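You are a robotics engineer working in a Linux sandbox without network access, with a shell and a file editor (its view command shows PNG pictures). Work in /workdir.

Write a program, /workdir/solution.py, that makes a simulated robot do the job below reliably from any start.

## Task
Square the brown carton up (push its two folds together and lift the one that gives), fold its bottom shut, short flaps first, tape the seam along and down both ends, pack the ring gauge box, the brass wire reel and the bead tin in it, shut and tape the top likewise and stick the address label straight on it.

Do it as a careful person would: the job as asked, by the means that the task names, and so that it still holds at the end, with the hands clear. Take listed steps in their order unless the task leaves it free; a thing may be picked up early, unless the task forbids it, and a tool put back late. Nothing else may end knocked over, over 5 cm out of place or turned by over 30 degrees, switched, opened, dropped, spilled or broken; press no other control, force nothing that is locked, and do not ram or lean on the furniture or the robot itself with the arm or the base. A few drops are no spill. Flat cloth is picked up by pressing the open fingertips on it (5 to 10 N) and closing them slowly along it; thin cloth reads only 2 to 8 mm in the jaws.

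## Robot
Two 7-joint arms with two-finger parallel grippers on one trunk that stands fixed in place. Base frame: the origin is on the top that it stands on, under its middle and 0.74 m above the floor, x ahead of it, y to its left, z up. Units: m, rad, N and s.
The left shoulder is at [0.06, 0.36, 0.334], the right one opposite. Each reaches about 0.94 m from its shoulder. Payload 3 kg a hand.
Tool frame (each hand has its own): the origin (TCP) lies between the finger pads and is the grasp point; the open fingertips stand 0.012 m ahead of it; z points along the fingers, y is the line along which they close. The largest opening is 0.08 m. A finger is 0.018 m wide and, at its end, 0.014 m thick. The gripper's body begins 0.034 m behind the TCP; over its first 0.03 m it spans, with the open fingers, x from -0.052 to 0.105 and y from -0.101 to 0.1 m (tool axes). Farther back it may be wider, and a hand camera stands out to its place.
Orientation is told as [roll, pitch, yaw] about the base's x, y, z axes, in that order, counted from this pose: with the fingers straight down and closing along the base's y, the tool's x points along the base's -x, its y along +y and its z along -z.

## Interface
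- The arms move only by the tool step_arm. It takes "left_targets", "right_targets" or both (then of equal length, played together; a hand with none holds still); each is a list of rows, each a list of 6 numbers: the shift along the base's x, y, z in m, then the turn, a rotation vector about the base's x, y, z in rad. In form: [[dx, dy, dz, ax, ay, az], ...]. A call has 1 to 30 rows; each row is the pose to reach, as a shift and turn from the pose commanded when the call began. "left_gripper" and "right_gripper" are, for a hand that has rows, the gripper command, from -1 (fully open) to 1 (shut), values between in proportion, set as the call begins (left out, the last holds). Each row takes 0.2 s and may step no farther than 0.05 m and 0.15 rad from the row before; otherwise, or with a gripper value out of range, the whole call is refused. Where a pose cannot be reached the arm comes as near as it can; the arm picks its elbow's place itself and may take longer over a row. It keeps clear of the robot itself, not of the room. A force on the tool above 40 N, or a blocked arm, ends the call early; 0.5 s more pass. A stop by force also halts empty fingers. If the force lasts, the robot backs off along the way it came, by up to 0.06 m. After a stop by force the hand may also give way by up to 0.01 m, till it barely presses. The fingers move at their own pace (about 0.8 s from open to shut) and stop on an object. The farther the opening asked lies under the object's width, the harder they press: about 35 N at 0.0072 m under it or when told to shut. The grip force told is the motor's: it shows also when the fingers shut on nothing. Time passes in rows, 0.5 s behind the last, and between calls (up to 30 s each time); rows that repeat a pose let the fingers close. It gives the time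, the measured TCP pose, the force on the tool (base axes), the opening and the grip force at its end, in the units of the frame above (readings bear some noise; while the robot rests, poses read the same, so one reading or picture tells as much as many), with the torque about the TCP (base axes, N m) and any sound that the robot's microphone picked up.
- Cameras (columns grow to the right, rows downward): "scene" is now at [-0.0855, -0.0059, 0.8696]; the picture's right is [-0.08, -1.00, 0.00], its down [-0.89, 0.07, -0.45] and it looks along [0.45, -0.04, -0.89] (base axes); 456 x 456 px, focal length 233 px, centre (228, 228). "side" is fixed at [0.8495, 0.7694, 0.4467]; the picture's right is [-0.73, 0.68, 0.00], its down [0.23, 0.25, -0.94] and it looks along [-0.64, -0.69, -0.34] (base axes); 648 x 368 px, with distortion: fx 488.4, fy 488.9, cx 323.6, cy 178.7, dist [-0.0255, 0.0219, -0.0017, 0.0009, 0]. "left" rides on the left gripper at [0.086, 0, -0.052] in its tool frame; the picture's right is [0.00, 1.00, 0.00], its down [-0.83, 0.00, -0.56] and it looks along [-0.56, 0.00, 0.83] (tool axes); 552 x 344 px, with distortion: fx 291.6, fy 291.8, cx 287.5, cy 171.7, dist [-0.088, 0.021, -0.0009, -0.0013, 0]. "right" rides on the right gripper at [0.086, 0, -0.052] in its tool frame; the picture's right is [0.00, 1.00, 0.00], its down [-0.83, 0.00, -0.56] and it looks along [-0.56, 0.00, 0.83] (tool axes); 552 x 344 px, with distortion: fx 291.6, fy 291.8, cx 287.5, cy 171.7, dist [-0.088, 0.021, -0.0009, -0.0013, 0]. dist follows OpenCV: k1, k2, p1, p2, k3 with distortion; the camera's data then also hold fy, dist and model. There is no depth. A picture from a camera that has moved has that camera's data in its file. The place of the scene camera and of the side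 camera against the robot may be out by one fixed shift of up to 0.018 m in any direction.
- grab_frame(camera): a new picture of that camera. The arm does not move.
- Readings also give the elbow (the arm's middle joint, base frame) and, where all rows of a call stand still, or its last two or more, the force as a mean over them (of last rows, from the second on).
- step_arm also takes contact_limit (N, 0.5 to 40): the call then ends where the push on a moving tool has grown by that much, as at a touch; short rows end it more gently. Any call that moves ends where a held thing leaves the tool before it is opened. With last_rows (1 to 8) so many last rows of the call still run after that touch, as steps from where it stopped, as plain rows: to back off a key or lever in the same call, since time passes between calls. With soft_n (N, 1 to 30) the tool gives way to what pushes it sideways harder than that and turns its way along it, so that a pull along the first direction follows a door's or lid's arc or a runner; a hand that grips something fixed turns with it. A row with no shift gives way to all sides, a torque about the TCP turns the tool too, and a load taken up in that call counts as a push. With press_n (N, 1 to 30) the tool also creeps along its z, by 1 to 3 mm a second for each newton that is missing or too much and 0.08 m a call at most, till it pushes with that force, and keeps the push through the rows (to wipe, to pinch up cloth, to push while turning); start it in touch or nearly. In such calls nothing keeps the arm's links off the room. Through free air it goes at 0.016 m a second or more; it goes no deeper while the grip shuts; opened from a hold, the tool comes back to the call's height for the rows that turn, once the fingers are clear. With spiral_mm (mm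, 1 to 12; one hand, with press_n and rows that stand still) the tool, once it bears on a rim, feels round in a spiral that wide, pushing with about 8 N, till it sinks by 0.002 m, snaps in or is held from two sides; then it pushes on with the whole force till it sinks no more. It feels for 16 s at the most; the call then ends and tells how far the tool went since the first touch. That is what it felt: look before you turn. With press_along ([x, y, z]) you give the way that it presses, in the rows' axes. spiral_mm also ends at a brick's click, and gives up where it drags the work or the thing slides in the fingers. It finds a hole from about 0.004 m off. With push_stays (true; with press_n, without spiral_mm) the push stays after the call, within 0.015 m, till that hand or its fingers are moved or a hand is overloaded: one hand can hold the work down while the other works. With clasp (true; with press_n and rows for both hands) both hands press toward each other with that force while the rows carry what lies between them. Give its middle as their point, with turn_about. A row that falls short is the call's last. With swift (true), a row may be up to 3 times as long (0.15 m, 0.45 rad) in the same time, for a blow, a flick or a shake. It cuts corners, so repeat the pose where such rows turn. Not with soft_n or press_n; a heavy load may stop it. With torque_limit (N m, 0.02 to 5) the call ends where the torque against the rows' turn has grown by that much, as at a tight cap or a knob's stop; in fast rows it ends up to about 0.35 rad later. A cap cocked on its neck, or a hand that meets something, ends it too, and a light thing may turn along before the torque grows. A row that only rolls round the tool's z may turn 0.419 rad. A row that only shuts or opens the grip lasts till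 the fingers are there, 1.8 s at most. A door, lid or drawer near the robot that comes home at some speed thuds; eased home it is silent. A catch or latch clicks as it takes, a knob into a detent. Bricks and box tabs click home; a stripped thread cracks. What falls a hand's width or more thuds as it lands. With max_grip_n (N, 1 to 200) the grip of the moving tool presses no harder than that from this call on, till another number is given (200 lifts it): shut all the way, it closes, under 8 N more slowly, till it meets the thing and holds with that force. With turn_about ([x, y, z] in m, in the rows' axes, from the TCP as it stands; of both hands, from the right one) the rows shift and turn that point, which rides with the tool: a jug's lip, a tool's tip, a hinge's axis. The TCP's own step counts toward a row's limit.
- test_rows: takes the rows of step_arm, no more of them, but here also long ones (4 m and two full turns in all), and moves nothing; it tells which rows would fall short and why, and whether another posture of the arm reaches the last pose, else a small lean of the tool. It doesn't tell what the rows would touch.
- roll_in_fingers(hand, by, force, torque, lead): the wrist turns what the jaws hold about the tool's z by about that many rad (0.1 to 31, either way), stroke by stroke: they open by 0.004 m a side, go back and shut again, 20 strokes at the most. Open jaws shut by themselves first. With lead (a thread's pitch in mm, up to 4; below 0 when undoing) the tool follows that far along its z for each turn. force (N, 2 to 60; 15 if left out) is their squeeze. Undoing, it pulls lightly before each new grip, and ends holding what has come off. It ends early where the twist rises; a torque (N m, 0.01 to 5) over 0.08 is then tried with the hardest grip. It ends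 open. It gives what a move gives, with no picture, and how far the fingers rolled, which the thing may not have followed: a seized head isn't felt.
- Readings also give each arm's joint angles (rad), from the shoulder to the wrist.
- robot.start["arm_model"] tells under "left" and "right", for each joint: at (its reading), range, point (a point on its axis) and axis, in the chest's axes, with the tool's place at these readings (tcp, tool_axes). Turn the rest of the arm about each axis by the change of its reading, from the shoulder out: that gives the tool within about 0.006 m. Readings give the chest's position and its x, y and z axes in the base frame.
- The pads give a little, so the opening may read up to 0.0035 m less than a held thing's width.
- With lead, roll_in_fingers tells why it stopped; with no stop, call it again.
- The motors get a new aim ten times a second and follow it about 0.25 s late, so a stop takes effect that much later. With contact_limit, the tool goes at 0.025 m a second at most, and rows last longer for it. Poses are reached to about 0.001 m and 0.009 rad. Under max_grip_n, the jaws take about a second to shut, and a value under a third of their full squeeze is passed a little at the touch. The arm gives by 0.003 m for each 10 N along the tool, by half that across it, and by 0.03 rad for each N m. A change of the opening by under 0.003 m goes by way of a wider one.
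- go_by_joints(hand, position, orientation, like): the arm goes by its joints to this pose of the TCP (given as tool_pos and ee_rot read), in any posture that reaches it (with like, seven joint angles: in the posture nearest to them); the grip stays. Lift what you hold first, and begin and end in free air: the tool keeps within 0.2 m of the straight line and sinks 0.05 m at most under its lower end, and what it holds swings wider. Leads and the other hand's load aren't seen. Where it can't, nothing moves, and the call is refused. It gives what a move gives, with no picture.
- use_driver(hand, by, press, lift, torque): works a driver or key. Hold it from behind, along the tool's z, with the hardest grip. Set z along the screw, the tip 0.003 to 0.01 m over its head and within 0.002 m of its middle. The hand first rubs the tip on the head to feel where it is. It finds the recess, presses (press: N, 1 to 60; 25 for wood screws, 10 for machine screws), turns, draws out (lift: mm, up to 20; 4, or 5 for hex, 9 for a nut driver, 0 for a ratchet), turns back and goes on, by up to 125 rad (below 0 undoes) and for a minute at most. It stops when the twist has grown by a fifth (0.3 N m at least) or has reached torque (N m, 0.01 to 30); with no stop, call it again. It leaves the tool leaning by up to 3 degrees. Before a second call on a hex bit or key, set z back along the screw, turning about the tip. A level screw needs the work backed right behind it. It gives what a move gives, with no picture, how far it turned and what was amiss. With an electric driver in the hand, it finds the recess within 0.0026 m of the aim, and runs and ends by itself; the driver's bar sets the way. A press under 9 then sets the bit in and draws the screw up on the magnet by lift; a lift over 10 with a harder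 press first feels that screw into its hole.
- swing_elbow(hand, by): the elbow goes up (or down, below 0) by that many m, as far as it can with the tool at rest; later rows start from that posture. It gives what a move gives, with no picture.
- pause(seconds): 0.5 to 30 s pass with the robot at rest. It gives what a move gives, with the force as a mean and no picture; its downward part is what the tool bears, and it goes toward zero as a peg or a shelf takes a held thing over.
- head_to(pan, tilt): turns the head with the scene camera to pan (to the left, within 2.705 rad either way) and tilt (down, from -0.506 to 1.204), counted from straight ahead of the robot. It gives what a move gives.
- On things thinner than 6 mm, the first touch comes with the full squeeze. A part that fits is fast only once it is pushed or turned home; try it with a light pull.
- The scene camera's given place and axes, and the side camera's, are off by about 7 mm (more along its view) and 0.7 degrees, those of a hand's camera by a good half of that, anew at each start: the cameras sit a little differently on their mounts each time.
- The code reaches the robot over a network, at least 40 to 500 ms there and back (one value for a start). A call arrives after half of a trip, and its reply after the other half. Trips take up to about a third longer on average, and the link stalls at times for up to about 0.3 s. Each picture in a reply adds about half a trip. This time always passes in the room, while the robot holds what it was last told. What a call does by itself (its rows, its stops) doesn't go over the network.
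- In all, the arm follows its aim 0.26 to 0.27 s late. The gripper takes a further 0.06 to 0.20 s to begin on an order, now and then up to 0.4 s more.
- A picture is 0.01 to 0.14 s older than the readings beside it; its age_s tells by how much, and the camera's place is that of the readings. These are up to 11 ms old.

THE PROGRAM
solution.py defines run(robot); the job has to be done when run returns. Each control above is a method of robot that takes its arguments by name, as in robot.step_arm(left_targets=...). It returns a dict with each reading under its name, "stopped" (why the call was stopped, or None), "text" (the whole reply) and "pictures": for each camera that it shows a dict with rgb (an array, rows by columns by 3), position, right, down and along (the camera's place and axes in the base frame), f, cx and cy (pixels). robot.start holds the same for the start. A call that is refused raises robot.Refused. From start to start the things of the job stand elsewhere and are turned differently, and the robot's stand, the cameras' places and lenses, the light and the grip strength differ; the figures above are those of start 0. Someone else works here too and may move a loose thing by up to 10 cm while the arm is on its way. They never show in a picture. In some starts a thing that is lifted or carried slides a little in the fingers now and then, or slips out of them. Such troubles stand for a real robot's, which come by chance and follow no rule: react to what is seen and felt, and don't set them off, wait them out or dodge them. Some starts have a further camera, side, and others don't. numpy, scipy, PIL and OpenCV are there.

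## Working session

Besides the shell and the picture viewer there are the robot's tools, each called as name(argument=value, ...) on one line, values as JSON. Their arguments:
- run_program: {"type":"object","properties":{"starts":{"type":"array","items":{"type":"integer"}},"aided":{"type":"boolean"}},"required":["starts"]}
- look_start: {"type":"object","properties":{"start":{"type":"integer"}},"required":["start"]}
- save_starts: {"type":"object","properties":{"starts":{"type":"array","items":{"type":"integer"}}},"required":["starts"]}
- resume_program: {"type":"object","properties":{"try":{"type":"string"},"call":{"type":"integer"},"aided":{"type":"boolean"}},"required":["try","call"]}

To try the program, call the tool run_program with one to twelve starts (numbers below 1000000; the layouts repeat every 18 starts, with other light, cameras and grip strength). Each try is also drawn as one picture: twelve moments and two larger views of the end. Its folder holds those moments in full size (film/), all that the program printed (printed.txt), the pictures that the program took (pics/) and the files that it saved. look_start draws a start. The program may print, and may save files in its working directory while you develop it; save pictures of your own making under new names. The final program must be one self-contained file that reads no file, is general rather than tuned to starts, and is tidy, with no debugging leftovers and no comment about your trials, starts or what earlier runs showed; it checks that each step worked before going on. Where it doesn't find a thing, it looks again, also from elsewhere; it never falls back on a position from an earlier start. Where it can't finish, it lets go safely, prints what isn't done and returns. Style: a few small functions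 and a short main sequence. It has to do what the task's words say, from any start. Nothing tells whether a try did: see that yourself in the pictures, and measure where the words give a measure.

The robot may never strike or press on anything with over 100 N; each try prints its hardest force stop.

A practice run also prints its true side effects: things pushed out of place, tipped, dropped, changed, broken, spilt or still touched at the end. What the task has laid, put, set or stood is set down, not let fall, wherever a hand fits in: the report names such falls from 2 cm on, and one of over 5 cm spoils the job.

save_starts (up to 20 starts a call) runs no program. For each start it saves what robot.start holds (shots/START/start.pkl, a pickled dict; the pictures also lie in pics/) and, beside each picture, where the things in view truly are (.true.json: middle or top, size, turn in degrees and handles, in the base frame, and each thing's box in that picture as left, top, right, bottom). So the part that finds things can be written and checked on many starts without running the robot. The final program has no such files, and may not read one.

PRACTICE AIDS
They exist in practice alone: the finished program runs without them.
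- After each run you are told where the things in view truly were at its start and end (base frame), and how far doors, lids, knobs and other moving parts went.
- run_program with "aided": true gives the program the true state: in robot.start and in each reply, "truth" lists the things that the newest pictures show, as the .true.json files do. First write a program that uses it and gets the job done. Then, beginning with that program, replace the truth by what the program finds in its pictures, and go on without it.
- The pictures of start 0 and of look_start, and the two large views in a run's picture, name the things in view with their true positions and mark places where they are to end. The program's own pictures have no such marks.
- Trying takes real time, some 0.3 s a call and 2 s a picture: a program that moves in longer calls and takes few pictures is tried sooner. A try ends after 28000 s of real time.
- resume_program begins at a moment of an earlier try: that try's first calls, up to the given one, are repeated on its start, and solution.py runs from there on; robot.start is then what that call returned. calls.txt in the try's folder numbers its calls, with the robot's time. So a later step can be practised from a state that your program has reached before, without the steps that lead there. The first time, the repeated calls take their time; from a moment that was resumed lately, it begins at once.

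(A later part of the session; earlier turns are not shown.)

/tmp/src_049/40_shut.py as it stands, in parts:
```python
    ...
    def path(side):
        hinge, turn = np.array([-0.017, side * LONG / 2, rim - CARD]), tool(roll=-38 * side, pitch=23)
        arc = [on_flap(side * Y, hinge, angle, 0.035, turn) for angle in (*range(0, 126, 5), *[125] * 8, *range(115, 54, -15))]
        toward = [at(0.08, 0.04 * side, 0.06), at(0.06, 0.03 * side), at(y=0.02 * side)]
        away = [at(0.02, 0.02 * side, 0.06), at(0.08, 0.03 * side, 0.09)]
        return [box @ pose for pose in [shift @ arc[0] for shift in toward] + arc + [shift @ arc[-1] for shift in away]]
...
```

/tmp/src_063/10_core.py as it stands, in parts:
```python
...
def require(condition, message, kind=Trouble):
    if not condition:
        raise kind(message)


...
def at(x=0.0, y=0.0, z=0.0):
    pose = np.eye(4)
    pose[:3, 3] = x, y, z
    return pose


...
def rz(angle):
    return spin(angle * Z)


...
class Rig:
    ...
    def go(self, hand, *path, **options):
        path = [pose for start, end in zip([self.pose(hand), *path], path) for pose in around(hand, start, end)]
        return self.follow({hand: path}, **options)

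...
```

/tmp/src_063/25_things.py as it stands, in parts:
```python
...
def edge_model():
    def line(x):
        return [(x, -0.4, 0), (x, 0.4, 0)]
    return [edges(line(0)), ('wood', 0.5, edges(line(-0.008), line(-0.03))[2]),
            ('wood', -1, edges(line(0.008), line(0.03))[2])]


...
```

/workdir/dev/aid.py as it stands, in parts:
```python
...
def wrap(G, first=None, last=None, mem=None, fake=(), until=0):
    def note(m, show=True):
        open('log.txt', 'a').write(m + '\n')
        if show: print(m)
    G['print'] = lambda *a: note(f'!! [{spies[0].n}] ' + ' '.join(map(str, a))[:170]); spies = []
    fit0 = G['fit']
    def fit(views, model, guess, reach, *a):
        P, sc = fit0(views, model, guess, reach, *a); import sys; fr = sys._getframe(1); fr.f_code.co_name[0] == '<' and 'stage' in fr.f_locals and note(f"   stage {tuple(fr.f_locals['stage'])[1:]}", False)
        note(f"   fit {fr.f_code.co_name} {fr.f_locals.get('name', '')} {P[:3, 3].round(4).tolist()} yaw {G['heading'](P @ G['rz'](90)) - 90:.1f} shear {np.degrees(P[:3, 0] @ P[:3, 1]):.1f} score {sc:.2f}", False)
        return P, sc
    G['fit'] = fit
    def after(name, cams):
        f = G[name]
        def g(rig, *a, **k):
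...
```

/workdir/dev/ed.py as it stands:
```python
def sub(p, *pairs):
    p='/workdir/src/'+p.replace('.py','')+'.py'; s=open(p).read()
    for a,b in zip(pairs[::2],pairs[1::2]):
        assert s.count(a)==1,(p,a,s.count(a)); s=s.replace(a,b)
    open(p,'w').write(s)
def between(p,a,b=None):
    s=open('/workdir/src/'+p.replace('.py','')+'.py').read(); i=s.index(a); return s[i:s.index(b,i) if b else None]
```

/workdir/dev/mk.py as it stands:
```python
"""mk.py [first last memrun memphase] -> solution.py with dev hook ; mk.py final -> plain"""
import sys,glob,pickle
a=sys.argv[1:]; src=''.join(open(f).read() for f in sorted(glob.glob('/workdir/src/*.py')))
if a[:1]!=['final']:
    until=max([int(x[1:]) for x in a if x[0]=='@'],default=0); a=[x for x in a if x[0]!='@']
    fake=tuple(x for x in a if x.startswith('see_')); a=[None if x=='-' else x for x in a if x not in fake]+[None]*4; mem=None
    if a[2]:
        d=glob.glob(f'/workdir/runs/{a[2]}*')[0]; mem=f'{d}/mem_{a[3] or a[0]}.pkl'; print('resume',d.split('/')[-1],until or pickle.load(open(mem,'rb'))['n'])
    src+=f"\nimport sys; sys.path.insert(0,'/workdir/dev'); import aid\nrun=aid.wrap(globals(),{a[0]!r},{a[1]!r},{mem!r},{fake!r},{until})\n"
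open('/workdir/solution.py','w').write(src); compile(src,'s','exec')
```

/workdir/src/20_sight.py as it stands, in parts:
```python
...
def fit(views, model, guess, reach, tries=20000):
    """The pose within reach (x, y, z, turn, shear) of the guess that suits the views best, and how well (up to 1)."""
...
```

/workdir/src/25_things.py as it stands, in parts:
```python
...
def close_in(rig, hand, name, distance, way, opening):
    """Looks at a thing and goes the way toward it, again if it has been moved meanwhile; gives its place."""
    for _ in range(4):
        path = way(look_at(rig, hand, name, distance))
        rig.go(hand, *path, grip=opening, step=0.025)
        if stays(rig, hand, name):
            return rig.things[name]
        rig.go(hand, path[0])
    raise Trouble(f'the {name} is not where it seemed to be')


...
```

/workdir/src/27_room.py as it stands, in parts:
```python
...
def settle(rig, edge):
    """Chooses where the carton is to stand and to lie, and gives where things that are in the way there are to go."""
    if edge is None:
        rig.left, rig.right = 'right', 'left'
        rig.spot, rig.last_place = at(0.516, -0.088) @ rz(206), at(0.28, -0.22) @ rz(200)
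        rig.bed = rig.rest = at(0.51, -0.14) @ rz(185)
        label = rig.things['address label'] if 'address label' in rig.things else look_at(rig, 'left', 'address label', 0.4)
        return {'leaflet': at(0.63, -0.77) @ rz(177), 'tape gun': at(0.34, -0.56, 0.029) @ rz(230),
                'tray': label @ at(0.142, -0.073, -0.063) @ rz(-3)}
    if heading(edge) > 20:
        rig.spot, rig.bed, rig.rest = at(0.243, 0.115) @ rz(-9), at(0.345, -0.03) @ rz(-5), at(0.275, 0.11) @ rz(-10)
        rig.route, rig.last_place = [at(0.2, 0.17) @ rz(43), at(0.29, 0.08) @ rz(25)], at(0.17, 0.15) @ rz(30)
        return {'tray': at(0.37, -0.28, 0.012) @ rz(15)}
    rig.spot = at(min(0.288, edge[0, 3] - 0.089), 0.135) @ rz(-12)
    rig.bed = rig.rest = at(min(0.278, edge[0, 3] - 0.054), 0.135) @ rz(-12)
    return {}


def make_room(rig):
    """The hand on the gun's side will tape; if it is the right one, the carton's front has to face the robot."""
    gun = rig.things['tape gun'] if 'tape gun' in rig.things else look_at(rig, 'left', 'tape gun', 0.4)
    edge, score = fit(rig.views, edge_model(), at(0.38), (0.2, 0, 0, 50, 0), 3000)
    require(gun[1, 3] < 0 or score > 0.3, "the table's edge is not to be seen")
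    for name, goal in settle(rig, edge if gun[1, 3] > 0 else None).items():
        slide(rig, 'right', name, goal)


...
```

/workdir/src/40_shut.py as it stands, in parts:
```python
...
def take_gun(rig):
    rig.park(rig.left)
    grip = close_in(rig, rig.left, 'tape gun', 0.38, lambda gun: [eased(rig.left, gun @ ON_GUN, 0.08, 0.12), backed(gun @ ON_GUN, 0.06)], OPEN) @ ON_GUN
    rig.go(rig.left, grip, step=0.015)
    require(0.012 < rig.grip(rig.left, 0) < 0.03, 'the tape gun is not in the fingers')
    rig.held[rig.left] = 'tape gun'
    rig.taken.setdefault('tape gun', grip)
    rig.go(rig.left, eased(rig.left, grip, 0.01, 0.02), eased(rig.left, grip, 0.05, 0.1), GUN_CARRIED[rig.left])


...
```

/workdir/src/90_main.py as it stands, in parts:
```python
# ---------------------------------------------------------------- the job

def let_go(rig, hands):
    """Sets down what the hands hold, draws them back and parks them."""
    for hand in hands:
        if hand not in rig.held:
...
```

```bash
cd /workdir/dev; python - <<'E'
from ed import *
sub('27_room',"fit(rig.views, edge_model(), at(0.38), (0.2, 0, 0, 50, 0), 3000)","fit(rig.views[:1], edge_model(), at(0.38), (0.3, 0.35, 0, 55, 0), 6000)")
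E
cat scen.py; sed -n 1,200p plan.py
```

```text
"""scen.py LAYOUTS phases [-o] [-a] [=frozen] [spot=x,y,yaw] [bed=x,y,yaw] [lean=a]: checks (or optimises) the postures"""
from plan import *
EDGE={11:(.372,0),12:(.372,0),16:(.372,0),13:(.322,0),3:(.75,0),4:(.75,8),5:(.344,43)}
GUN={0:(0.0675,0.559,10),2:(0.062,0.641,-10),6:(0.016,0.56,10),11:(0.037,0.641,-9.5),12:(0.016,0.56,10),16:(0.037,0.641,-9.5),13:(-0.04,0.595,1),3:(0.283,-0.605,190),4:(0.289,-0.597,177),5:(-0.369,0.433,45)}
GUNPTS = np.array([(0, 0, 0, 1), (.04, -.03, 0, 1), (.105, -.053, 0, 1), (.2, -.026, 0, 1), (.24, -.026, 0, 1), (.28, -.026, 0, 1), (.19, -.012, -.025, 1), (.19, -.06, -.025, 1), (.16, -.03, -.025, 1)]); GUNRAD = np.array([.02, .03, .056, .016, .016, .016, .01, .01, .01])
def record(k, phases, G=None, over={}):
    G = G or program(); at, rz = G['at'], G['rz']; f = Ideal(G); f.rig = rig = G['Rig'](f); T = layout(k); fr = lambda n: at(*T[n]['centre']) @ rz(T[n]['yaw'])
    G['Rig'].view = lambda s, h: None
    if not hasattr(G['Rig'], 'p0'): G['Rig'].p0 = G['Rig'].posture
    def posture(s, h, pose, purpose): f.purpose = purpose; s.p0(h, pose, purpose)
    G['Rig'].posture = posture
    g = GUN.get(k, GUN[0]); known = {'tape gun': at(*g[:2], .029) @ rz(g[2]), 'address label': fr('address label') @ rz(-90), **{n: fr(n) for n in G['ITEMS']}}
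    known['tray'] = at(*np.mean([known[n][:2, 3] for n in G['ITEMS']], axis=0), .012) @ rz(T['bead tin']['yaw']); c = T.get('brown carton', {'centre': [.25, .135], 'yaw': 90} if k != 3 else {'centre': [.096, -.185], 'yaw': -90})
    if k in (3, 4): known['tray'][:2, 3] = {3: (.058, .172), 4: (.088, .151)}[k]
    known['flat carton'] = at(*c['centre'][:2]) @ rz(c['yaw'] - 90)
    if k in (3, 4): known['leaflet'] = at(*T['carton leaflet']['centre'][:2]) @ rz(T['carton leaflet']['yaw'] - 90)
    rig.things = dict(known); f.rows[0]['things'] = dict(known)
    def glance(rig, view, name, reach=0):
        if name in G['ITEMS']: rig.things[name] = rig.things['tray'] @ np.linalg.inv(known['tray']) @ known[name]
        return True
    G.update(require=lambda *a: None, glance=glance, fit=lambda v, m, guess, *a: (guess, 1.0), tape_shows=lambda *a: True); G.setdefault('is_packed0', G['is_packed']); G.setdefault('stow0', G['stow'])
    G['is_packed'] = lambda rig, n: G['is_packed0'](rig, n) and rig.held.get('last') == n
    G['stow'] = lambda rig, n: (G['stow0'](rig, n), rig.held.update(last=n))
    G["recognise"] = lambda rig, v, st, *a: st[0] if st[0][1:3] == (90, 90) else st[-1]; G['attempt'] = lambda rig, f, *a: f(rig) or True
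    d, yaw = EDGE.get(k, (.422, 0)); E = rz(yaw) @ at(d); aside = G['settle'](rig, None if k in (3, 4) else E); rig.views = []
    if 'tray' in aside: aside['tray'] = aside['tray'] @ rz(90 * round((G['heading'](known['tray']) - G['heading'](aside['tray'])) / 90))
    for n in list(aside):
        if n in over: aside[n] = at(*over[n][:2], known[n][2, 3]) @ rz(over[n][2])
    over = {n: v for n, v in over.items() if n not in aside}; G['settle'] = lambda *a: aside
    if not {'make', 'all'} & set(phases): rig.homes = {n: ('right', known[n]) for n in aside}; rig.things.update(aside); f.rows[0]['things'] = dict(rig.things)
    for n, v in over.items():
        if n in ('spot', 'bed', 'rest', 'last place'): setattr(rig, n, at(*v[:2]) @ rz(v[2]))
        elif n.isupper(): G[n] = v[0] if len(v) == 1 else v
        elif n == 'var': pass
        elif n == 'swap': rig.left, rig.right = ('right', 'left') if v[0] else ('left', 'right')
        else: rig.things[n] = at(*v[:2], known[n][2, 3]) @ rz(v[2])
    if 'var' in over:
        V = np.diag([(1, 1, 1, 1), (1, -1, 1, 1), (-1, -1, 1, 1), (-1, 1, 1, 1)][int(over['var'][0])]); rig.spot, rig.bed = rig.spot @ V, rig.bed @ V; rig.left, rig.right = ('left', 'right') if rig.spot[1, 1] > 0 else ('right', 'left')
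        pr = lambda P: P @ np.diag([1, np.sign(np.linalg.det(P)), 1, 1]); u0, p1, a0 = G['unwound'], G['Rig'].posture, G['apart']
        G['unwound'] = lambda h, P: u0(h, pr(P)); G['Rig'].posture = lambda s, h, P, n: p1(s, h, pr(P), n); G['apart'] = lambda a, b: a0(pr(a), pr(b))
    S, L, U, R = G['Standing'], G['Lying'], G['UPSIDE_DOWN'], G['UPRIGHT']
    first = {'square': G['FLAT'], 'stand': L(90), 'shut': S(U, 0, 0, 0), 'lay': S(U, 90, 90, 90, True), 'stand2': L(90, True), 'splay': S(R, 0, 0, 0), 'pack': S(R, G['SPLAY'], 0, 0), 'shut2': S(R, G['SPLAY'], 0, 0)}
    steps = G['STEPS']; steps = {x.__name__.split('_')[0] + ('2' if x in steps[:i] else ''): x for i, x in enumerate(steps)}
    def tape(rig, rim):
        b = rig.box; P = b @ at(0, .2, rim + .02) @ G['rx'](-10) @ G['GUN_UPRIGHT'] @ G['ON_ROLLER']; rig.held[rig.left] = 'tape gun'
        rig.posture(rig.right, b @ G['touching']((0, -.082, rim + .006), G['Z'], G['tool'](roll=10, yaw=90)), 'back flap'); rig.posture(rig.left, P, 'taping'); G['tape_seam'](rig, b, rim)
    extra = {'tape': lambda r: tape(r, U), 'tape2': lambda r: tape(r, R), 'short': lambda r: G['fold_short_flaps'](r, r.box, U), 'short2': lambda r: G['fold_short_flaps'](r, r.box, R),
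             'long': lambda r: G['fold_long_flaps'](r, r.box, S(U, 0, 0, 62)), 'long2': lambda r: G['fold_long_flaps'](r, r.box, S(R, G['SPLAY'], 0, 62))}
    first.update(tape=S(U, 90, 90, 90, True), long=S(U, 0, 0, 62), short=S(U, 0, 0, 0)); names = list(steps)[1:]; steps.update(extra)
    for p in (names if phases == ['all'] else phases):
        rig.stages = [first.get(p, S(R, 90, 90, 90, True))]; rig.box = (rig.rest if p == 'stand2' else rig.bed) if len(rig.stages[0]) == 2 else rig.spot; steps[p](rig)
    feeder = known['address label'] @ at(-.026, 0, -.0375); LOW = np.r_[MOV, HAND]
    def env(r, h, C):
        def gap(frame, size, i=MOV): return boxgap(C[:, i], RAD[i], frame, size).min(1)
        st = set(r['stack']); g = [gap(E @ at(-1, 0, -.05), (2, 3, .1)), gap(feeder, (.12, .12, .075), MOV if 'take_label' in st else LOW)]
        g.append(gap(r['things']['tray'] @ at(z=.005), (.15, .15, .035)))
        if k in (3, 4):
            g.append(gap(E @ at(.5, 0, .5), (1, 3, 3), LOW)); g.append(gap(at(0, -1.5, .5), (3, 1, 3), LOW))
            g.append(gap(r['things']['leaflet'] @ G['BOARD'] @ at(-.151), (.302, .42, .004), MOV if 'slide' in st and {'make_room', 'put_back'} & st else LOW))
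        if r['held'].get(h) == 'tape gun' and 'tape_seam' in st:
            gp = (r['P'][h] @ np.linalg.inv(G['ON_GUN']) @ GUNPTS.T).T[:, :3]; u = [boxgap(gp, GUNRAD, feeder, (.12, .12, .075)).min(), gaps(gp, GUNRAD, POLE[:, :3], POLE[:, 3]).min()]
            u += [(np.hypot(*(gp[:, :2] - (.06, y)).T) - GUNRAD - .08).min() for y in (.36, -.36)] + [boxgap(gp, GUNRAD, E @ at(.5, 0, .5), (1, 3, 3)).min()] * (k in (3, 4)); g.append(0 * g[0] + min(u) + .01)
        for o in HANDS:
            if r['held'].get(o) == 'tape gun':
                gp = (r['P'][o] @ np.linalg.inv(G['ON_GUN']) @ GUNPTS.T).T[:, :3]; i = idx('l2', 'l3', 'l4', 'l5', 'l5b') if o == h else MOV; g.append(gaps(C[:, i], RAD[i], gp, GUNRAD).min((-1, -2)))
        if 'put_back' in st and 'shut carton' in r['things']: g.append(.01 + gap(r['things']['shut carton'] @ at(z=.05), (.16, .22, .105), LOW))
        if r['stages'] and {'pack', 'shut_and_tape'} & st:
            H = r['stages'][0].rim + (.075 if 'tape_seam' not in st else 0); g.append(.015 + gap(r['box'] @ at(z=H / 2), (.16, .22, H)))
        nm = ['table', 'feeder', 'tray'] + ['wall', 'wall2', 'leaflet'] * (k in (3, 4)) + ['gunenv'] * (r['held'].get(h) == 'tape gun' and 'tape_seam' in st) + ['gun'] * sum(r['held'].get(o) == 'tape gun' for o in HANDS) + ['carton', 'carton2']
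        r['parts'] = dict(zip(nm, np.array(g)[:, 0]))
        return np.min(g, 0)
    return f, env
def overrides(): return {a.split('=')[0].replace('_', ' '): [float(x) for x in a.split('=')[1].split(',')] for a in sys.argv[1:] if '=' in a[1:]}
if __name__ == '__main__':
    ks = sys.argv[1].split(','); plans = []
    for k in ks:
        f, env = record(int(k), sys.argv[2].split(','), over=overrides()); plans.append(Plan(f.rows, f.posts, env, '-o' not in sys.argv))
    if '-o' in sys.argv:
        out = optimise(plans, start_free=True)
        for key, like in out.items(): print(*key, like.tolist())
        if '-w' in sys.argv:
            import re; s = open('/workdir/src/10_core.py').read(); P = program()['POSTURES']
            for (name, h), like in out.items():
                v = list(P[name]); v[f.rig.left != 'left'] = [float(x) + 0 for x in like]; s = re.sub(rf"    '{name}': \(.*", f"    '{name}': {tuple(v)},".replace('-0.0,', '0.0,'), s)
            open('/workdir/src/10_core.py', 'w').write(s)
    for k, p in zip(ks, plans): print(k, 'total %.1f' % p.report('-a' in sys.argv, k))
"""records the program's paths with an ideal robot and optimises its postures"""
import sys, glob, json, traceback, numpy as np
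from vk import *
np.set_printoptions(precision=2, suppress=True, linewidth=200)
def program(extra=''):
    G = {}; exec(compile(''.join(open(f).read() for f in sorted(glob.glob('/workdir/src/*.py'))) + extra, 'src', 'exec'), G); return G
DOWN = np.diag([-1., 1, -1, 1]); HANDS = ('left', 'right'); SKIP = ('call', 'follow', 'move', 'go', 'grip', 'posture', 'roll', 'press', '<lambda>', '<listcomp>', '<genexpr>', 'hold')
class Ideal:
    Refused = RuntimeError
    def __init__(s, G):
        s.G = G; s.P = {h: fk(h, G['POSTURES']['park'][0]) for h in HANDS}; s.o = dict.fromkeys(HANDS, .08); s.rows = []; s.posts = [(0, h, 'park', np.array(G['POSTURES']['park'][0])) for h in HANDS]; s.start = s.state(); s.rig = None; s.row()
    def state(s, stop=None):
        d = {'stopped': stop, 'text': ''}
        for h, P in s.P.items(): d.update({h + '_tool_pos': P[:3, 3], h + '_ee_rot': Rot.from_matrix((P @ DOWN)[:3, :3]).as_euler('xyz'), h + '_contact_force': np.zeros(3), h + '_torque': np.zeros(3), h + '_opening': s.o[h], h + '_joint angles': np.full(7, 9.)})
        return d
    def where(s):
        f = [f for f in traceback.extract_stack() if f.filename == 'src' and f.name not in SKIP]; s.stack = [x.name for x in f]; return f'{f[-1].name}:{f[-1].name[:4]}+{f[-1].lineno - s.G[f[-1].name].__code__.co_firstlineno if f[-1].name in s.G else f[-1].lineno}' if f else 'start'
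    def row(s, w='start', force=False):
        if s.rows and not force and all(np.linalg.norm(s.P[h][:3, 3] - s.rows[-1]['P'][h][:3, 3]) < .022 and np.trace(s.P[h][:3, :3].T @ s.rows[-1]['P'][h][:3, :3]) > 2.99 for h in HANDS): return
        s.rows.append({'w': w, 'P': dict(s.P), 'o': dict(s.o), 'stack': getattr(s, 'stack', []), 'box': getattr(s.rig, 'box', None), 'stages': list(getattr(s.rig, 'stages', [])), 'held': dict(getattr(s.rig, 'held', {})), 'things': dict(getattr(s.rig, 'things', {}))})
    def step_arm(s, **k):
        w = s.where(); P0 = dict(s.P); hs = [h for h in HANDS if h + '_targets' in k]; n = len(k[hs[0] + '_targets'])
        for h in hs:
            if h + '_gripper' in k: s.o[h] = .04 * (1 - k[h + '_gripper']) or (.047 if w.startswith('pick') else 0)
        for i in range(n):
            for h in hs:
                r = np.array(k[h + '_targets'][i]); P = P0[h].copy(); P[:3, 3] += r[:3]; P[:3, :3] = Rot.from_rotvec(r[3:]).as_matrix() @ P[:3, :3]; s.P[h] = P
            if 'contact_limit' in k and w.startswith('tape_seam') and i == int(n * .6): break
            s.row(w, i == n - 1)
        return s.state('as was asked' if 'contact_limit' in k and w[:4] not in ('pick', 'stow', 'push') else None)
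    def go_by_joints(s, hand, position, orientation, like):
        P = np.eye(4); P[:3, 3] = position; P[:3, :3] = Rot.from_euler('xyz', orientation).as_matrix(); s.P[hand] = P @ DOWN; w = s.where()
        s.posts.append((len(s.rows), hand, s.purpose, np.array(like))); s.row(w, True); return s.state()
    def grab_frame(s, **k): pass
    def pause(s, **k): return s.state()
def layout(k):
    T = {}
    for f in glob.glob(f'/workdir/shots/{k}/pics/*.true.json'):
        d = json.load(open(f)); d = d if isinstance(d, list) else d.get('things', d)
        for t in d: T[t['name']] = t
    return T
def soft(x, good, scale): return np.maximum(0, (good - x) / scale) ** 2
GOOD = {'lim': (.25, .2), 'sv': (.06, .02), 'err': (-.002, .004), 'own': (.035, .03), 'fore': (.02, .03), 'pole': (.025, .03), 'env': (.03, .025), 'arms': (.075, .04), 'cross': (.04, .03)}
class Stretch:
    """one hand from a posture point to its next"""
    def __init__(s, rows, t0, t1, h, name, like, env, only=False):
        s.t0, s.t1, s.h, s.name, s.like = t0, t1, h, name, like; R = rows[t0:t1]; s.w = [r['w'] for r in R]
        F = family(h, R[0]['P'][h], .05 if only or name == 'park' else .12, lim=(2.6, 2.6))
        s.dead = not len(F)
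        if s.dead: F = like[None]
        if only or name == 'park': F = F[[np.linalg.norm(F - like, axis=1).argmin()]]
        s.Q, sv, err = track(h, F, [r['P'][h] for r in R]); s.C = C = spheres(h, s.Q, np.array([r['o'][h] for r in R]))
        s.m = {'lim': np.minimum(s.Q - LO, HI - s.Q).min(-1), 'sv': sv, 'err': -err, 'own': pair(C, FAR, C, NEAR), 'fore': pair(C, HAND, C, FORE), 'pole': pole(C), 'env': np.stack([env(r, h, C[:, i]) for i, r in enumerate(R)], 1)}
        s.cost = sum(soft(v.min(1), *GOOD[k]) + .5 * soft(v, *GOOD[k]).mean(1) for k, v in s.m.items()); s.i = s.near(like)
    def near(s, like): return np.linalg.norm(s.Q[:, 0] - like, axis=1).argmin()
def between(A, B): return {'arms': pair(A, ARM, B, ARM), 'cross': np.minimum(pair(A, ARM, B, ALLH), pair(A, ALLH, B, ARM))}
class Plan:
    def __init__(s, rows, posts, env, only=False):
        s.S = []; s.rows = rows
        for h in HANDS:
            ps = [p for p in posts if p[1] == h]
            s.S += [Stretch(rows, p[0], t1, h, p[2], p[3], env, only) for p, t1 in zip(ps, [p[0] for p in ps[1:]] + [len(rows)]) if t1 > p[0]]
    def other(s, st): return np.concatenate([x.C[x.i] for x in s.S if x.h != st.h])[st.t0:st.t1]
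    def costs(s, st):
        c = st.cost.copy(); ok = np.flatnonzero(c < c.min() + 12); c += 50; c[ok] -= 50
        c[ok] += sum(soft(v.min(1), *GOOD[k]) + .5 * soft(v, *GOOD[k]).mean(1) for k, v in between(st.C[ok], s.other(st)).items())
        c = np.minimum(c, 30); near = np.linalg.norm(st.Q[:, None, 0] - st.Q[None, :, 0], axis=2) < .3; c = .5 * c + .5 * (near * c).max(1) + 1.0 * (near.sum(1) < 4)
        for x in s.S:
            if x.h == st.h and x.t1 == st.t0: c += jump(st.Q[:, 0] - x.Q[x.i, -1])
            if x.h == st.h and x.t0 == st.t1: c += jump(st.Q[:, -1] - x.Q[x.i, 0])
        return c
    def report(s, all=False, tag=''):
        tot = 0
        for st in sorted(s.S, key=lambda x: x.t0):
            m = {**{k: v[st.i] for k, v in st.m.items()}, **between(st.C[st.i], s.other(st))}; c = sum(soft(v.min(), *GOOD[k]) for k, v in m.items()); tot += c
            bad = [f"{k}{np.minimum(st.Q[st.i, v.argmin()] - LO, HI - st.Q[st.i, v.argmin()]).argmin() + 1 if k == 'lim' else ''}={v.min():.3f}@{st.w[v.argmin()]}" for k, v in m.items() if soft(v.min(), *GOOD[k]) > .55 and not (k == 'env' and (st.w[v.argmin()].startswith('fold_short') and v.min() > 0 or st.w[v.argmin()].startswith('stow')))]
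            j = [np.linalg.norm(st.Q[st.i, 0] - x.Q[x.i, -1]) for x in s.S if x.h == st.h and x.t1 == st.t0]
            if j and j[0] > 2.2 and st.name != 'park': bad.append(f'jump={j[0]:.1f}')
            if bad or all or st.dead: print(tag, st.name, st.h[0].upper(), 'DEAD' if st.dead else str(np.round(st.Q[st.i, 0], 1).tolist()).replace(', ', ' '), *bad)
        return tot
def jump(d): d = np.linalg.norm(d, axis=-1); return .1 * d + .7 * np.maximum(d - 1.7, 0) ** 2
def optimise(plans, rounds=3, start_free=False):
    """one like-vector for each named posture point, over all plans"""
    names = list(dict.fromkeys((st.name, st.h) for p in plans for st in sorted(p.S, key=lambda x: x.t0) if st.name != 'park' and not any(st.name.startswith(a[1:]) for a in sys.argv if a[0] == '='))); out = {}
    if start_free:
        for p in plans:
            for st in p.S: st.i = st.cost.argmin() if (st.name, st.h) in names else st.i
    for _ in range(rounds):
        for key in names:
            sts = [(p, st) for p in plans for st in p.S if (st.name, st.h) == key]; C = [p.costs(st) for p, st in sts]
            cand = np.round(np.vstack([st.Q[np.argsort(c)[:12], 0] for (p, st), c in zip(sts, C)]), 1)
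            like = min(cand, key=lambda l: sum(c[st.near(l)] ** 1.5 + .01 * np.linalg.norm(st.Q[st.near(l), 0] - l) for (p, st), c in zip(sts, C))); out[key] = like
            for p, st in sts: st.i = st.near(like)
    return out
```

```bash
cd /workdir/dev; sed -i 's/5:(.344,43)/5:(.378,45)/' scen.py; time python scen.py 5,13 all | sed 's/\[.*\] //'
```

```text
5 right fold R sv=0.040@come_down:come+6
5 right fold R sv=0.037@push_open:push+4
5 park L lim4=0.035@fold_short_flaps:fold+11
5 park L sv=0.029@take_gun:take+7 err=-0.010@take_gun:take+3
5 beside the gun R pole=-0.046@hold_back_flap:hold+5
5 gun back L sv=0.022@put_down:put_+7 err=-0.011@put_down:put_+3
5 left end L lim4=0.046@lay_down:lay_+26 sv=0.037@lay_down:lay_+25 err=-0.019@lay_down:lay_+25
5 right end R env=0.011@lay_down:lay_+20
5 park L arms=0.024@splay_front_flap:spla+17
5 park R arms=0.020@splay_front_flap:spla+19
5 splaying L arms=0.020@splay_front_flap:spla+19
5 park L lim4=0.025@fold_short_flaps:fold+11
5 back flap R sv=0.038@fold_long_flaps:fold+29 pole=0.002@fold_long_flaps:fold+29
5 park L sv=0.029@take_gun:take+7 err=-0.010@take_gun:take+3
5 beside the gun R pole=-0.055@hold_back_flap:hold+5
5 gun back L sv=0.022@put_down:put_+7 err=-0.011@put_down:put_+3
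5 total 109.0
13 park L lim4=0.021@fold_short_flaps:fold+11
13 front flap L jump=2.3
13 back flap R pole=-0.011@fold_long_flaps:fold+29
13 park L lim4=0.030@close_in:clos+4
13 beside the gun R pole=-0.045@hold_back_flap:hold+5
13 gun back L lim4=0.036@put_down:put_+3
13 left end L lim4=0.040@lay_down:lay_+26
13 park L arms=0.019@splay_front_flap:spla+17
13 park R sv=0.042@splay_front_flap:spla+13 pole=0.002@splay_front_flap:spla+23 arms=0.016@splay_front_flap:spla+19
13 splaying L arms=0.016@splay_front_flap:spla+19
13 park L lim4=0.017@fold_short_flaps:fold+11
13 short flaps R pole=-0.000@fold_long_flaps:fold+25
13 back flap R sv=0.042@fold_long_flaps:fold+29 pole=-0.015@fold_long_flaps:fold+29
13 park L lim4=0.030@close_in:clos+4
13 beside the gun R pole=-0.048@hold_back_flap:hold+5
13 gun back L lim4=0.036@put_down:put_+3
13 total 67.8
real	0m9.522s
user	0m9.644s
sys	0m0.084s
```

```bash
cd /workdir/dev; cat grid.py; for r in 0.275,0.11,-10 0.29,0.10,-10 0.29,0.11,-12 0.30,0.10,-12 0.30,0.09,-8 0.285,0.09,-8; do echo rest $r; python scen.py 5 lay,stand2 rest=$r | sed 's/\[.*\] //'; done
```

```text
"""grid.py LAYOUT phases key xs ys yaws [overrides]: cost of the best postures for each site"""
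import os; os.environ['OMP_NUM_THREADS']=os.environ['OPENBLAS_NUM_THREADS']='1'
from scen import *
import itertools, multiprocessing as mp, io, contextlib
ks, phases, key = sys.argv[1].split(','), sys.argv[2].split(','), sys.argv[3].split(','); xs, ys, yaws = [[float(v) for v in a.split(',')] for a in sys.argv[4:7]]
def one(site):
    plans = []
    for k in ks:
        for ph in (phases if '-s' in sys.argv else [None]):
            f, env = record(int(k), [ph] if ph else phases, over={**overrides(), **{n: site for n in key}}); plans.append(Plan(f.rows, f.posts, env))
    for p in plans:
        if '-p' not in sys.argv:
            for st in p.S:
                if st.name == 'park' and len(st.w) < 3: st.m = {k: v * 0 + 1 for k, v in st.m.items()}
    optimise(plans, rounds=2, start_free=True); out = io.StringIO()
    with contextlib.redirect_stdout(out): c = sum(p.report() for p in plans)
    return c, site, ' '.join(sorted({w.split('@')[0] for w in out.getvalue().split() if '=' in w and 'jump' not in w or w == 'DEAD'}))
if __name__ == '__main__':
    R = sorted(mp.Pool(2).map(one, list(itertools.product(xs, ys, yaws))))
    for c, site, why in R[:int(os.environ.get('N', 10))]: print(round(c, 1), site, why[:150])
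rest 0.275,0.11,-10
5 left end L lim4=0.046@lay_down:lay_+26 sv=0.037@lay_down:lay_+25 err=-0.019@lay_down:lay_+25
5 right end R env=0.011@lay_down:lay_+20
5 total 20.9
rest 0.29,0.10,-10
5 left end L lim1=0.047@park:park+329 sv=0.028@lay_down:lay_+25 err=-0.007@lay_down:lay_+25
5 right end R env=0.011@lay_down:lay_+20
5 total 6.0
rest 0.29,0.11,-12
5 left end L lim1=0.064@park:park+329 err=-0.007@lay_down:lay_+25
5 right end R env=0.011@lay_down:lay_+20
5 total 3.2
rest 0.30,0.10,-12
5 left end L lim1=0.090@park:park+329 sv=0.037@lay_down:lay_+25 err=-0.006@lay_down:lay_+25
5 right end R env=0.011@lay_down:lay_+20
5 total 3.8
rest 0.30,0.09,-8
5 left end L lim1=0.059@park:park+329 sv=0.044@lay_down:lay_+25 err=-0.025@lay_down:lay_+25
5 right end R env=0.011@lay_down:lay_+20
5 total 34.1
rest 0.285,0.09,-8
5 left end L lim4=0.063@lay_down:lay_+27 sv=0.013@lay_down:lay_+25 err=-0.014@lay_down:lay_+25
5 right end R env=0.011@lay_down:lay_+20
5 total 15.8
```

```bash
cd /workdir/dev; python - <<'E'
from ed import *
sub('27_room',"at(0.275, 0.11) @ rz(-10)","at(0.29, 0.11) @ rz(-12)")
sub('25_things',"""        rig.go(hand, *path, grip=opening, step=0.025)
""","""        rig.go(hand, path[0], grip=opening, step=0.025)
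        require(rig.go(hand, *path[1:], contact_limit=10), f'the way to the {name} is not free')
""")
sub('40_shut',"""    rig.go(rig.left, grip, step=0.015)
    require(0.012 <""","""    rig.go(rig.left, grip, contact_limit=10)
    require(0.012 <""")
E
grep -n "contact_limit" /workdir/runs/062_start8/calls.txt | head -3; grep -n -A8 -- "-- take_gun" /workdir/runs/062_start8/log.txt | cut -c1-220 | head -40
```

```text
187:-- take_gun
188-[100] st19 L p=[0.448 0.5173 0.3293] F=[0.2 0.5 0.5] T=[-0.0 0.0 0.0] o=0.08 q=[-2.5 0.7 2.2 2.5 -0.6 1.2 0.5]  
189-[101] go0 L p=[0.4498 0.517 0.3308] F=[-0.1 -0.4 -0.9] T=[-0.0 0.0 0.0] o=0.08 q=[-0.4 -0.4 0.0 2.5 0.0 1.0 -0.0]  
190-[102] st10 L p=[0.3137 0.5873 0.3001] F=[0.1 -0.1 -0.1] T=[0.0 -0.0 0.0] o=0.08 q=[-0.5 -0.1 -0.1 2.3 -0.3 1.7 -0.6]  
191-[103] pic left
192-   fit glance tape gun [0.0701, 0.5592, 0.029] yaw 9.8 shear 0.0 score 0.84
193-   fit glance tape gun [0.4031, 0.498, 0.029] yaw -178.5 shear 0.0 score 0.25
194-[104] st8 L p=[0.2803 0.5685 0.0838] F=[0.6 -0.3 0.1] T=[0.0 0.0 -0.0] o=0.08 q=[-0.5 0.1 -0.2 2.8 -0.3 0.7 -0.2]  
195-[105] pic left
--
554:-- take_gun
555-[324] st19 L p=[0.4516 0.5172 0.3294] F=[-0.9 -0.8 -0.3] T=[0.0 0.0 0.0] o=0.0795 q=[-2.5 0.6 2.2 2.4 -0.5 1.2 0.4]  
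556-[325] go0 L p=[0.4505 0.5168 0.3293] F=[-0.8 -0.2 0.4] T=[0.0 -0.0 -0.0] o=0.0795 q=[-0.4 -0.4 0.1 2.5 0.0 1.0 -0.0]  
557-[326] st10 L p=[0.31 0.5897 0.3029] F=[-0.2 -0.2 0.5] T=[0.0 -0.0 -0.0] o=0.0795 q=[-0.5 -0.1 -0.1 2.3 -0.3 1.7 -0.6]  
558-[327] pic left
559-   fit glance tape gun [0.0715, 0.5612, 0.029] yaw 9.5 shear -0.0 score 0.83
560-   fit glance tape gun [0.4053, 0.4987, 0.029] yaw -178.7 shear -0.0 score 0.25
561-[328] st8 L p=[0.2784 0.5686 0.0854] F=[0.4 -0.3 -0.2] T=[0.0 0.0 0.0] o=0.0795 q=[-0.5 0.1 -0.2 2.8 -0.3 0.7 -0.2]  
562-[329] pic left
```

```bash
cd /workdir/dev; python - <<'E'
from ed import *
sub('90_main',"for _ in range(4):","for _ in range(TRIES):","# ---------------------------------------------------------------- the job\n","# ---------------------------------------------------------------- the job\n\nTRIES = 4\n\n")
E
sed -i "s/^    fit0 = G\['fit'\]/    G['TRIES'] = 2\n    fit0 = G['fit']/" aid.py; cd ..; python dev/mk.py
```

```text
(no output)
```

run_program(starts=[3,4,5,22,23], aided=true)

```text
start 3: the program ran to its end; ended at 680 s after 291 calls; force stops 3, the hardest at 42 N; side effects: kit tray was pushed out of place; picture: runs/064_start3/film.png
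truly, at the start (base frame, m): ring gauge box middle [0.057, 0.128, 0.019], turned 179.0 degrees; brown carton inside top [0.051, -0.185, 0.079], turned -90.0 degrees; brass wire reel middle [0.101, 0.212, 0.017], turned 179.0 degrees; bead tin middle [0.015, 0.214, 0.018], turned 179.0 degrees; address label middle [0.27, 0.08, 0.075], turned -90.0 degrees; carton leaflet middle [0.516, -0.26, 0.133], turned -90.0 degrees; label feeder middle [0.296, 0.08, 0.038], turned -90.0 degrees; brown carton back top flap middle [0.185, -0.335, 0.011], turned to 0.0 degrees (shut 90.0, open 0.0)
truly, at the end (base frame, m): brown carton middle [0.507, 0.124, 0.126], turned -140.0 degrees; ring gauge box middle [0.121, 0.11, 0.019], turned 177.0 degrees; brown carton inside top [0.557, 0.066, 0.171], turned -140.0 degrees; brass wire reel middle [0.167, 0.193, 0.017], turned 177.0 degrees; bead tin middle [0.081, 0.197, 0.018], turned 177.0 degrees; address label middle [0.273, 0.079, 0.075], turned -90.0 degrees; red tape gun middle [0.225, -0.634, 0.029], turned 49.0 degrees; carton leaflet middle [0.629, -0.766, 0.133], turned -93.0 degrees; brown carton front bottom flap middle [0.493, 0.142, 0.208], turned to -36.4 degrees (shut 90.0, open 0.0)
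truly, parts that move: brown carton back top flap turns from 90 (shut) to 0 (open) degrees: 0 at the start, -11.8 to 10.7 on the way, 1.1 at the end; brown carton front top flap turns from 90 (shut) to 0 (open) degrees: 0 at the start, -7 to 2 on the way, -7 at the end; brown carton left top flap turns from 90 (shut) to 0 (open) degrees: 0 at the start, 0 to 0.3 on the way, 0.2 at the end; brown carton left wall turns from 90 (shut) to 0 (open) degrees: 2 at the start, 2 to 135 on the way, 87.6 at the end; brown carton right top flap turns from 90 (shut) to 0 (open) degrees: -0 at the start, -0 to 0.8 on the way, 0.8 at the end; brown carton right wall turns from 90 (shut) to 0 (open) degrees: 2 at the start, 2 to 92.4 on the way, 87.6 at the end; brown carton back wall turns from 90 (shut) to 0 (open) degrees: 178 at the start, 45 to 178 on the way, 92.4 at the end; brown carton back bottom flap turns from 90 (shut) to 0 (open) degrees: 0 at the start, -1.6 to 90.3 on the way, 51.8 at the end
survey@0 make@5 square@74 stand@129 shut@147 !! [193] fetch_gun: the right hand fell short
!! [262] shut_and_tape: a move was stopped in row 3 (right hand): the force on the tool passed its limit at 40 N (the readings are from after the stop); the commanded pose is now 
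!! [263] letting go: a move was stopped in row 2 (right hand): the arm was blocked (hand on something outside); the commanded pose is now the measured one
!! [266] letting go: a move was stopped in row 3 (right hand): the arm was blocked (hand on something outside); the commanded pose is now the measured one
!! [267] letting go: a move was stopped in row 3 (right hand): the arm was blocked (hand on something outside); the commanded pose is now the measured one
!! [271] shut_and_tape: a move was stopped in row 3 (right hand): the force on the tool passed its limit at 40 N (the readings are from after the stop); the commanded pose is now 
!! [272] letting go: a move was stopped in row 2 (right hand): the arm was blocked (hand on something outside); the commanded pose is now the measured one
FAILED at call 278: Trouble('gave up') require:41 <- run:87
   [280] final frontb=-36 box[0.121,0.11,0.019]/177/0 tin[0.081,0.197,0.018]/177/0 reel[0.167,0.193,0.017]/177/0 label[0.273,0.079,0.075]/-90/0 tin/177 ([0.507, 0.124, 0.126], -140.0, 90) ([0.557, 0.066, 0.171], -140.0)

start 4: the program did not end by itself; ended at 25141 s after 29078 calls; force stops 1, the hardest at 40 N; side effects: kit carton back bottom is still touched; kit gun is still touched; picture: runs/064_start4/film.png
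truly, at the start (base frame, m): brown carton middle [0.083, -0.171, 0.002], turned -103.0 degrees; ring gauge box middle [0.086, 0.197, 0.019], turned 1.0 degrees; brown carton inside top [0.04, -0.161, 0.079], turned -103.0 degrees; brass wire reel middle [0.046, 0.11, 0.017], turned 1.0 degrees; bead tin middle [0.132, 0.113, 0.018], turned 1.0 degrees; address label middle [0.25, 0.057, 0.075], turned -105.0 degrees; carton leaflet middle [0.513, -0.234, 0.133], turned -82.0 degrees; label feeder middle [0.275, 0.05, 0.038], turned -105.0 degrees; red tape gun middle [0.145, -0.546, 0.029], turned -3.0 degrees; brown carton back top flap middle [0.137, -0.337, 0.011], turned to 0.0 degrees (shut 90.0, open 0.0); brown carton front top flap middle [0.17, -0.19, 0.002], turned to 0.0 degrees (shut 90.0, open 0.0)
truly, at the end (base frame, m): brown carton middle [0.442, 0.103, 0.126], turned -108.0 degrees; ring gauge box middle [0.141, 0.208, 0.019], turned -15.0 degrees; brown carton inside top [0.515, 0.079, 0.171], turned -108.0 degrees; brass wire reel middle [0.079, 0.136, 0.017], turned -15.0 degrees; bead tin middle [0.162, 0.114, 0.018], turned -15.0 degrees; address label middle [0.25, 0.057, 0.075], turned -105.0 degrees; red tape gun middle [0.48, -0.048, 0.24], turned -112.0 degrees; brown carton right bottom flap middle [0.494, 0.01, 0.173], turned to 90.0 degrees (shut 90.0, open 0.0); brown carton back bottom flap middle [0.549, 0.061, 0.177], turned to 90.3 degrees (shut 90.0, open 0.0); brown carton right wall middle [0.48, -0.026, 0.126], turned to 87.4 degrees (shut 90.0, open 0.0); brown carton back wall middle [0.586, 0.049, 0.126], turned to 92.6 degrees (shut 90.0, open 0.0); brown carton front bottom flap middle [0.469, 0.094, 0.203],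 turned to 47.7 degrees (shut 90.0, open 0.0); brown carton right top flap middle [0.48, -0.026, 0.042], turned to -0.0 degrees (shut 90.0, open 0.0); brown carton left bottom flap middle [0.533, 0.142, 0.173], turned to 90.0 degrees (shut 90.0, open 0.0); brown carton back top flap middle [0.585, 0.049, 0.038], turned to 0.1 degrees (shut 90.0, open 0.0); brown carton left wall middle [0.547, 0.177, 0.126], turned to 87.4 degrees (shut 90.0, open 0.0)
truly, parts that move: brown carton back top flap turns from 90 (shut) to 0 (open) degrees: 0 at the start, -1.3 to 5.4 on the way, 0.1 at the end; brown carton front top flap turns from 90 (shut) to 0 (open) degrees: 0 at the start, -1 to 3 on the way, 0.9 at the end; brown carton left top flap turns from 90 (shut) to 0 (open) degrees: 0 at the start, 0 to 0.4 on the way, 0.3 at the end; brown carton left wall turns from 90 (shut) to 0 (open) degrees: 2 at the start, 2 to 135 on the way, 87.4 at the end; brown carton right top flap turns from 90 (shut) to 0 (open) degrees: -0 at the start, -0 to 1.4 on the way, -0 at the end; brown carton back wall turns from 90 (shut) to 0 (open) degrees: 178 at the start, 45 to 178 on the way, 92.6 at the end; brown carton right bottom flap turns from 90 (shut) to 0 (open) degrees: -0 at the start, -0 to 120.2 on the way, 90 at the end; brown carton back bottom flap turns from 90 (shut) to 0 (open) degrees: 0 at the start, -1.5 to 90.3 on the way, 90.3 at the end
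survey@0 make@5 square@85 stand@131 shut@149

start 5: the program ran to its end; ended at 254 s after 116 calls; force stops 1, the hardest at 40 N; side effects: kit tray was pushed out of place; picture: runs/064_start5/film.png
truly, at the start (base frame, m): brown carton middle [0.06, 0.162, 0.002], turned 151.0 degrees; ring gauge box middle [0.315, 0.031, 0.019], turned 31.0 degrees; brown carton inside top [0.081, 0.201, 0.079], turned 151.0 degrees; brass wire reel middle [0.322, -0.064, 0.017], turned 31.0 degrees; bead tin middle [0.396, -0.02, 0.018], turned 31.0 degrees; address label middle [0.16, -0.09, 0.075], turned 104.0 degrees; picking tray middle [0.338, -0.008, 0.006], turned 31.0 degrees; brown carton left bottom flap middle [0.127, 0.222, 0.008], turned to 0.0 degrees (shut 90.0, open 0.0)
truly, at the end (base frame, m): brown carton middle [0.301, 0.046, 0.156], turned 82.0 degrees; ring gauge box middle [0.368, -0.254, 0.019], turned 16.0 degrees; brown carton inside top [0.231, 0.076, 0.202], turned 82.0 degrees; brass wire reel middle [0.351, -0.346, 0.017], turned 16.0 degrees; bead tin middle [0.433, -0.322, 0.018], turned 16.0 degrees; address label middle [0.16, -0.09, 0.075], turned 104.0 degrees; folded purple t-shirt middle [0.588, -0.504, 0.031], turned 136.0 degrees; folded purple t-shirt middle [0.585, -0.513, 0.01], turned 134.0 degrees; brown carton right bottom flap middle [0.253, 0.199, 0.192], turned to 0.0 degrees (shut 90.0, open 0.0); picking tray middle [0.38, -0.297, 0.006], turned 16.0 degrees
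truly, parts that move: brown carton left bottom flap turns from 90 (shut) to 0 (open) degrees: 0 at the start, 0 to 0.3 on the way, 0.3 at the end; brown carton left wall turns from 90 (shut) to 0 (open) degrees: 2 at the start, 2 to 135 on the way, 80.4 at the end; brown carton front bottom flap turns from 90 (shut) to 0 (open) degrees: 0 at the start, 0 to 0.1 on the way, 0.1 at the end; brown carton left top flap turns from 90 (shut) to 0 (open) degrees: 0 at the start, -1.3 to 1.5 on the way, -1.3 at the end; brown carton front top flap turns from 90 (shut) to 0 (open) degrees: 0 at the start, 0 to 0.6 on the way, 0.6 at the end; brown carton back bottom flap turns from 90 (shut) to 0 (open) degrees: 0 at the start, -3.7 to 0 on the way, -1.4 at the end; brown carton back wall turns from 90 (shut) to 0 (open) degrees: 178 at the start, 45 to 178 on the way, 99.6 at the end; brown carton back top flap turns from 90 (shut) to 0 (open) degrees: 0 at the start, -1.5 to 0 on the way, -0.8 at the end
survey@0 make@5 square@35 stand@83 !! [93] stand_up: a move was stopped in row 29 (right hand): the force on the tool passed its limit at 40 N (the readings are from after the stop); the commanded pose is now the 
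!! [108] stand_up: the carton is not as it should be
FAILED at call 114: Trouble('gave up') require:41 <- run:87
   [116] final rightb=0 tin/16 ([0.301, 0.046, 0.156], 82.0, 86) ([0.231, 0.076, 0.202], 82.0)

start 22: the program ran to its end; ended at 1588 s after 565 calls; force stops 0; side effects: none; picture: runs/064_start22/film.png
truly, at the start (base frame, m): ring gauge box middle [0.086, 0.197, 0.019], turned 1.0 degrees; brown carton inside top [0.04, -0.161, 0.079], turned -103.0 degrees; brass wire reel middle [0.046, 0.11, 0.017], turned 1.0 degrees; bead tin middle [0.132, 0.113, 0.018], turned 1.0 degrees; address label middle [0.25, 0.057, 0.075], turned -105.0 degrees; carton leaflet middle [0.513, -0.234, 0.133], turned -82.0 degrees; label feeder middle [0.275, 0.05, 0.038], turned -105.0 degrees; red tape gun middle [0.145, -0.546, 0.029], turned -3.0 degrees
truly, at the end (base frame, m): brown carton middle [0.353, -0.19, 0.052], turned -69.0 degrees; brown carton inside top [0.281, -0.217, 0.008], turned -69.0 degrees; address label middle [0.256, -0.24, 0.105], turned 21.0 degrees; carton leaflet middle [0.51, -0.232, 0.133], turned -82.0 degrees; brown carton front top flap middle [0.317, -0.204, 0.103], turned to 90.1 degrees (shut 90.0, open 0.0); brown carton back top flap middle [0.247, -0.237, 0.103], turned to 90.2 degrees (shut 90.0, open 0.0)
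truly, parts that move: brown carton left top flap turns from 90 (shut) to 0 (open) degrees: 0 at the start, 0 to 114.5 on the way, 89.9 at the end; brown carton front top flap turns from 90 (shut) to 0 (open) degrees: 0 at the start, -1.9 to 90.3 on the way, 90.1 at the end; brown carton back top flap turns from 90 (shut) to 0 (open) degrees: 0 at the start, -130 to 90.3 on the way, 90.2 at the end; brown carton left wall turns from 90 (shut) to 0 (open) degrees: 2 at the start, 2 to 135 on the way, 87.5 at the end; brown carton right top flap turns from 90 (shut) to 0 (open) degrees: -0 at the start, -0 to 115.4 on the way, 89.9 at the end; brown carton back wall turns from 90 (shut) to 0 (open) degrees: 178 at the start, 45 to 178 on the way, 92.5 at the end; brown carton right bottom flap turns from 90 (shut) to 0 (open) degrees: -0 at the start, -0 to 115 on the way, 89.7 at the end; brown carton back bottom flap turns from 90 (shut) to 0 (open) degrees: 0 at the start, -1.9 to 90.3 on the way, 90 at the end
survey@0 make@5 square@76 stand@131 shut@149 lay@232 stand2@255 splay@273 pack@295 shut2@352 stick@434 put@471 !! [520] put_back: the tape gun is not to be seen
!! [554] put_back: the tape gun is not to be seen
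FAILED at call 560: Trouble('gave up') require:41 <- run:87
   [562] final backt=90 frontt=90 rightb=90 tin/-115 ([0.353, -0.19, 0.052], -69.0, 90) ([0.281, -0.217, 0.008], -69.0)

start 23: the program ran to its end; ended at 244 s after 114 calls; force stops 1, the hardest at 44 N; side effects: kit tray was pushed out of place; picture: runs/064_start23/film.png
truly, at the start (base frame, m): brown carton middle [0.06, 0.162, 0.002], turned 151.0 degrees; ring gauge box middle [0.315, 0.031, 0.019], turned 31.0 degrees; brown carton inside top [0.081, 0.201, 0.079], turned 151.0 degrees; brass wire reel middle [0.322, -0.064, 0.017], turned 31.0 degrees; bead tin middle [0.396, -0.02, 0.018], turned 31.0 degrees; address label middle [0.16, -0.09, 0.075], turned 104.0 degrees; picking tray middle [0.338, -0.008, 0.006], turned 31.0 degrees; brown carton left bottom flap middle [0.127, 0.222, 0.008], turned to 0.0 degrees (shut 90.0, open 0.0); brown carton front bottom flap middle [0.103, 0.24, 0.002], turned to 0.0 degrees (shut 90.0, open 0.0)
truly, at the end (base frame, m): brown carton middle [0.303, 0.066, 0.155], turned 84.0 degrees; ring gauge box middle [0.364, -0.253, 0.019], turned 17.0 degrees; brown carton inside top [0.231, 0.092, 0.2], turned 84.0 degrees; brass wire reel middle [0.348, -0.345, 0.017], turned 17.0 degrees; bead tin middle [0.43, -0.32, 0.018], turned 17.0 degrees; address label middle [0.16, -0.09, 0.075], turned 104.0 degrees; folded purple t-shirt middle [0.588, -0.504, 0.031], turned 136.0 degrees; folded purple t-shirt middle [0.585, -0.513, 0.01], turned 134.0 degrees; brown carton right bottom flap middle [0.247, 0.215, 0.194], turned to -0.8 degrees (shut 90.0, open 0.0); picking tray middle [0.377, -0.295, 0.006], turned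 17.0 degrees; brown carton right wall middle [0.239, 0.183, 0.115], turned to 82.4 degrees (shut 90.0, open 0.0); brown carton front bottom flap middle [0.311, 0.099, 0.238], turned to 0.1 degrees (shut 90.0, open 0.0)
truly, parts that move: brown carton left bottom flap turns from 90 (shut) to 0 (open) degrees: 0 at the start, 0 to 0.2 on the way, 0.2 at the end; brown carton front bottom flap turns from 90 (shut) to 0 (open) degrees: 0 at the start, 0 to 0.1 on the way, 0.1 at the end; brown carton left wall turns from 90 (shut) to 0 (open) degrees: 2 at the start, 2 to 135 on the way, 82.4 at the end; brown carton left top flap turns from 90 (shut) to 0 (open) degrees: 0 at the start, -1.4 to 0.1 on the way, -1.4 at the end; brown carton front top flap turns from 90 (shut) to 0 (open) degrees: 0 at the start, 0 to 0.2 on the way, 0.2 at the end; brown carton back bottom flap turns from 90 (shut) to 0 (open) degrees: 0 at the start, -2.1 to 0 on the way, -0.4 at the end; brown carton back wall turns from 90 (shut) to 0 (open) degrees: 178 at the start, 45 to 178 on the way, 97.6 at the end; brown carton back top flap turns from 90 (shut) to 0 (open) degrees: 0 at the start, 0 to 0.1 on the way, 0.1 at the end
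survey@0 make@5 square@34 stand@81 !! [91] stand_up: a move was stopped in row 30 (right hand): the force on the tool passed its limit at 44 N (the readings are from after the stop); the commanded pose is now the 
!! [106] stand_up: the carton is not as it should be
FAILED at call 112: Trouble('gave up') require:41 <- run:87
   [114] final frontb=0 rightb=-1 rightW=82 tin/17 ([0.303, 0.066, 0.155], 84.0, 87) ([0.231, 0.092, 0.2], 84.0)
```

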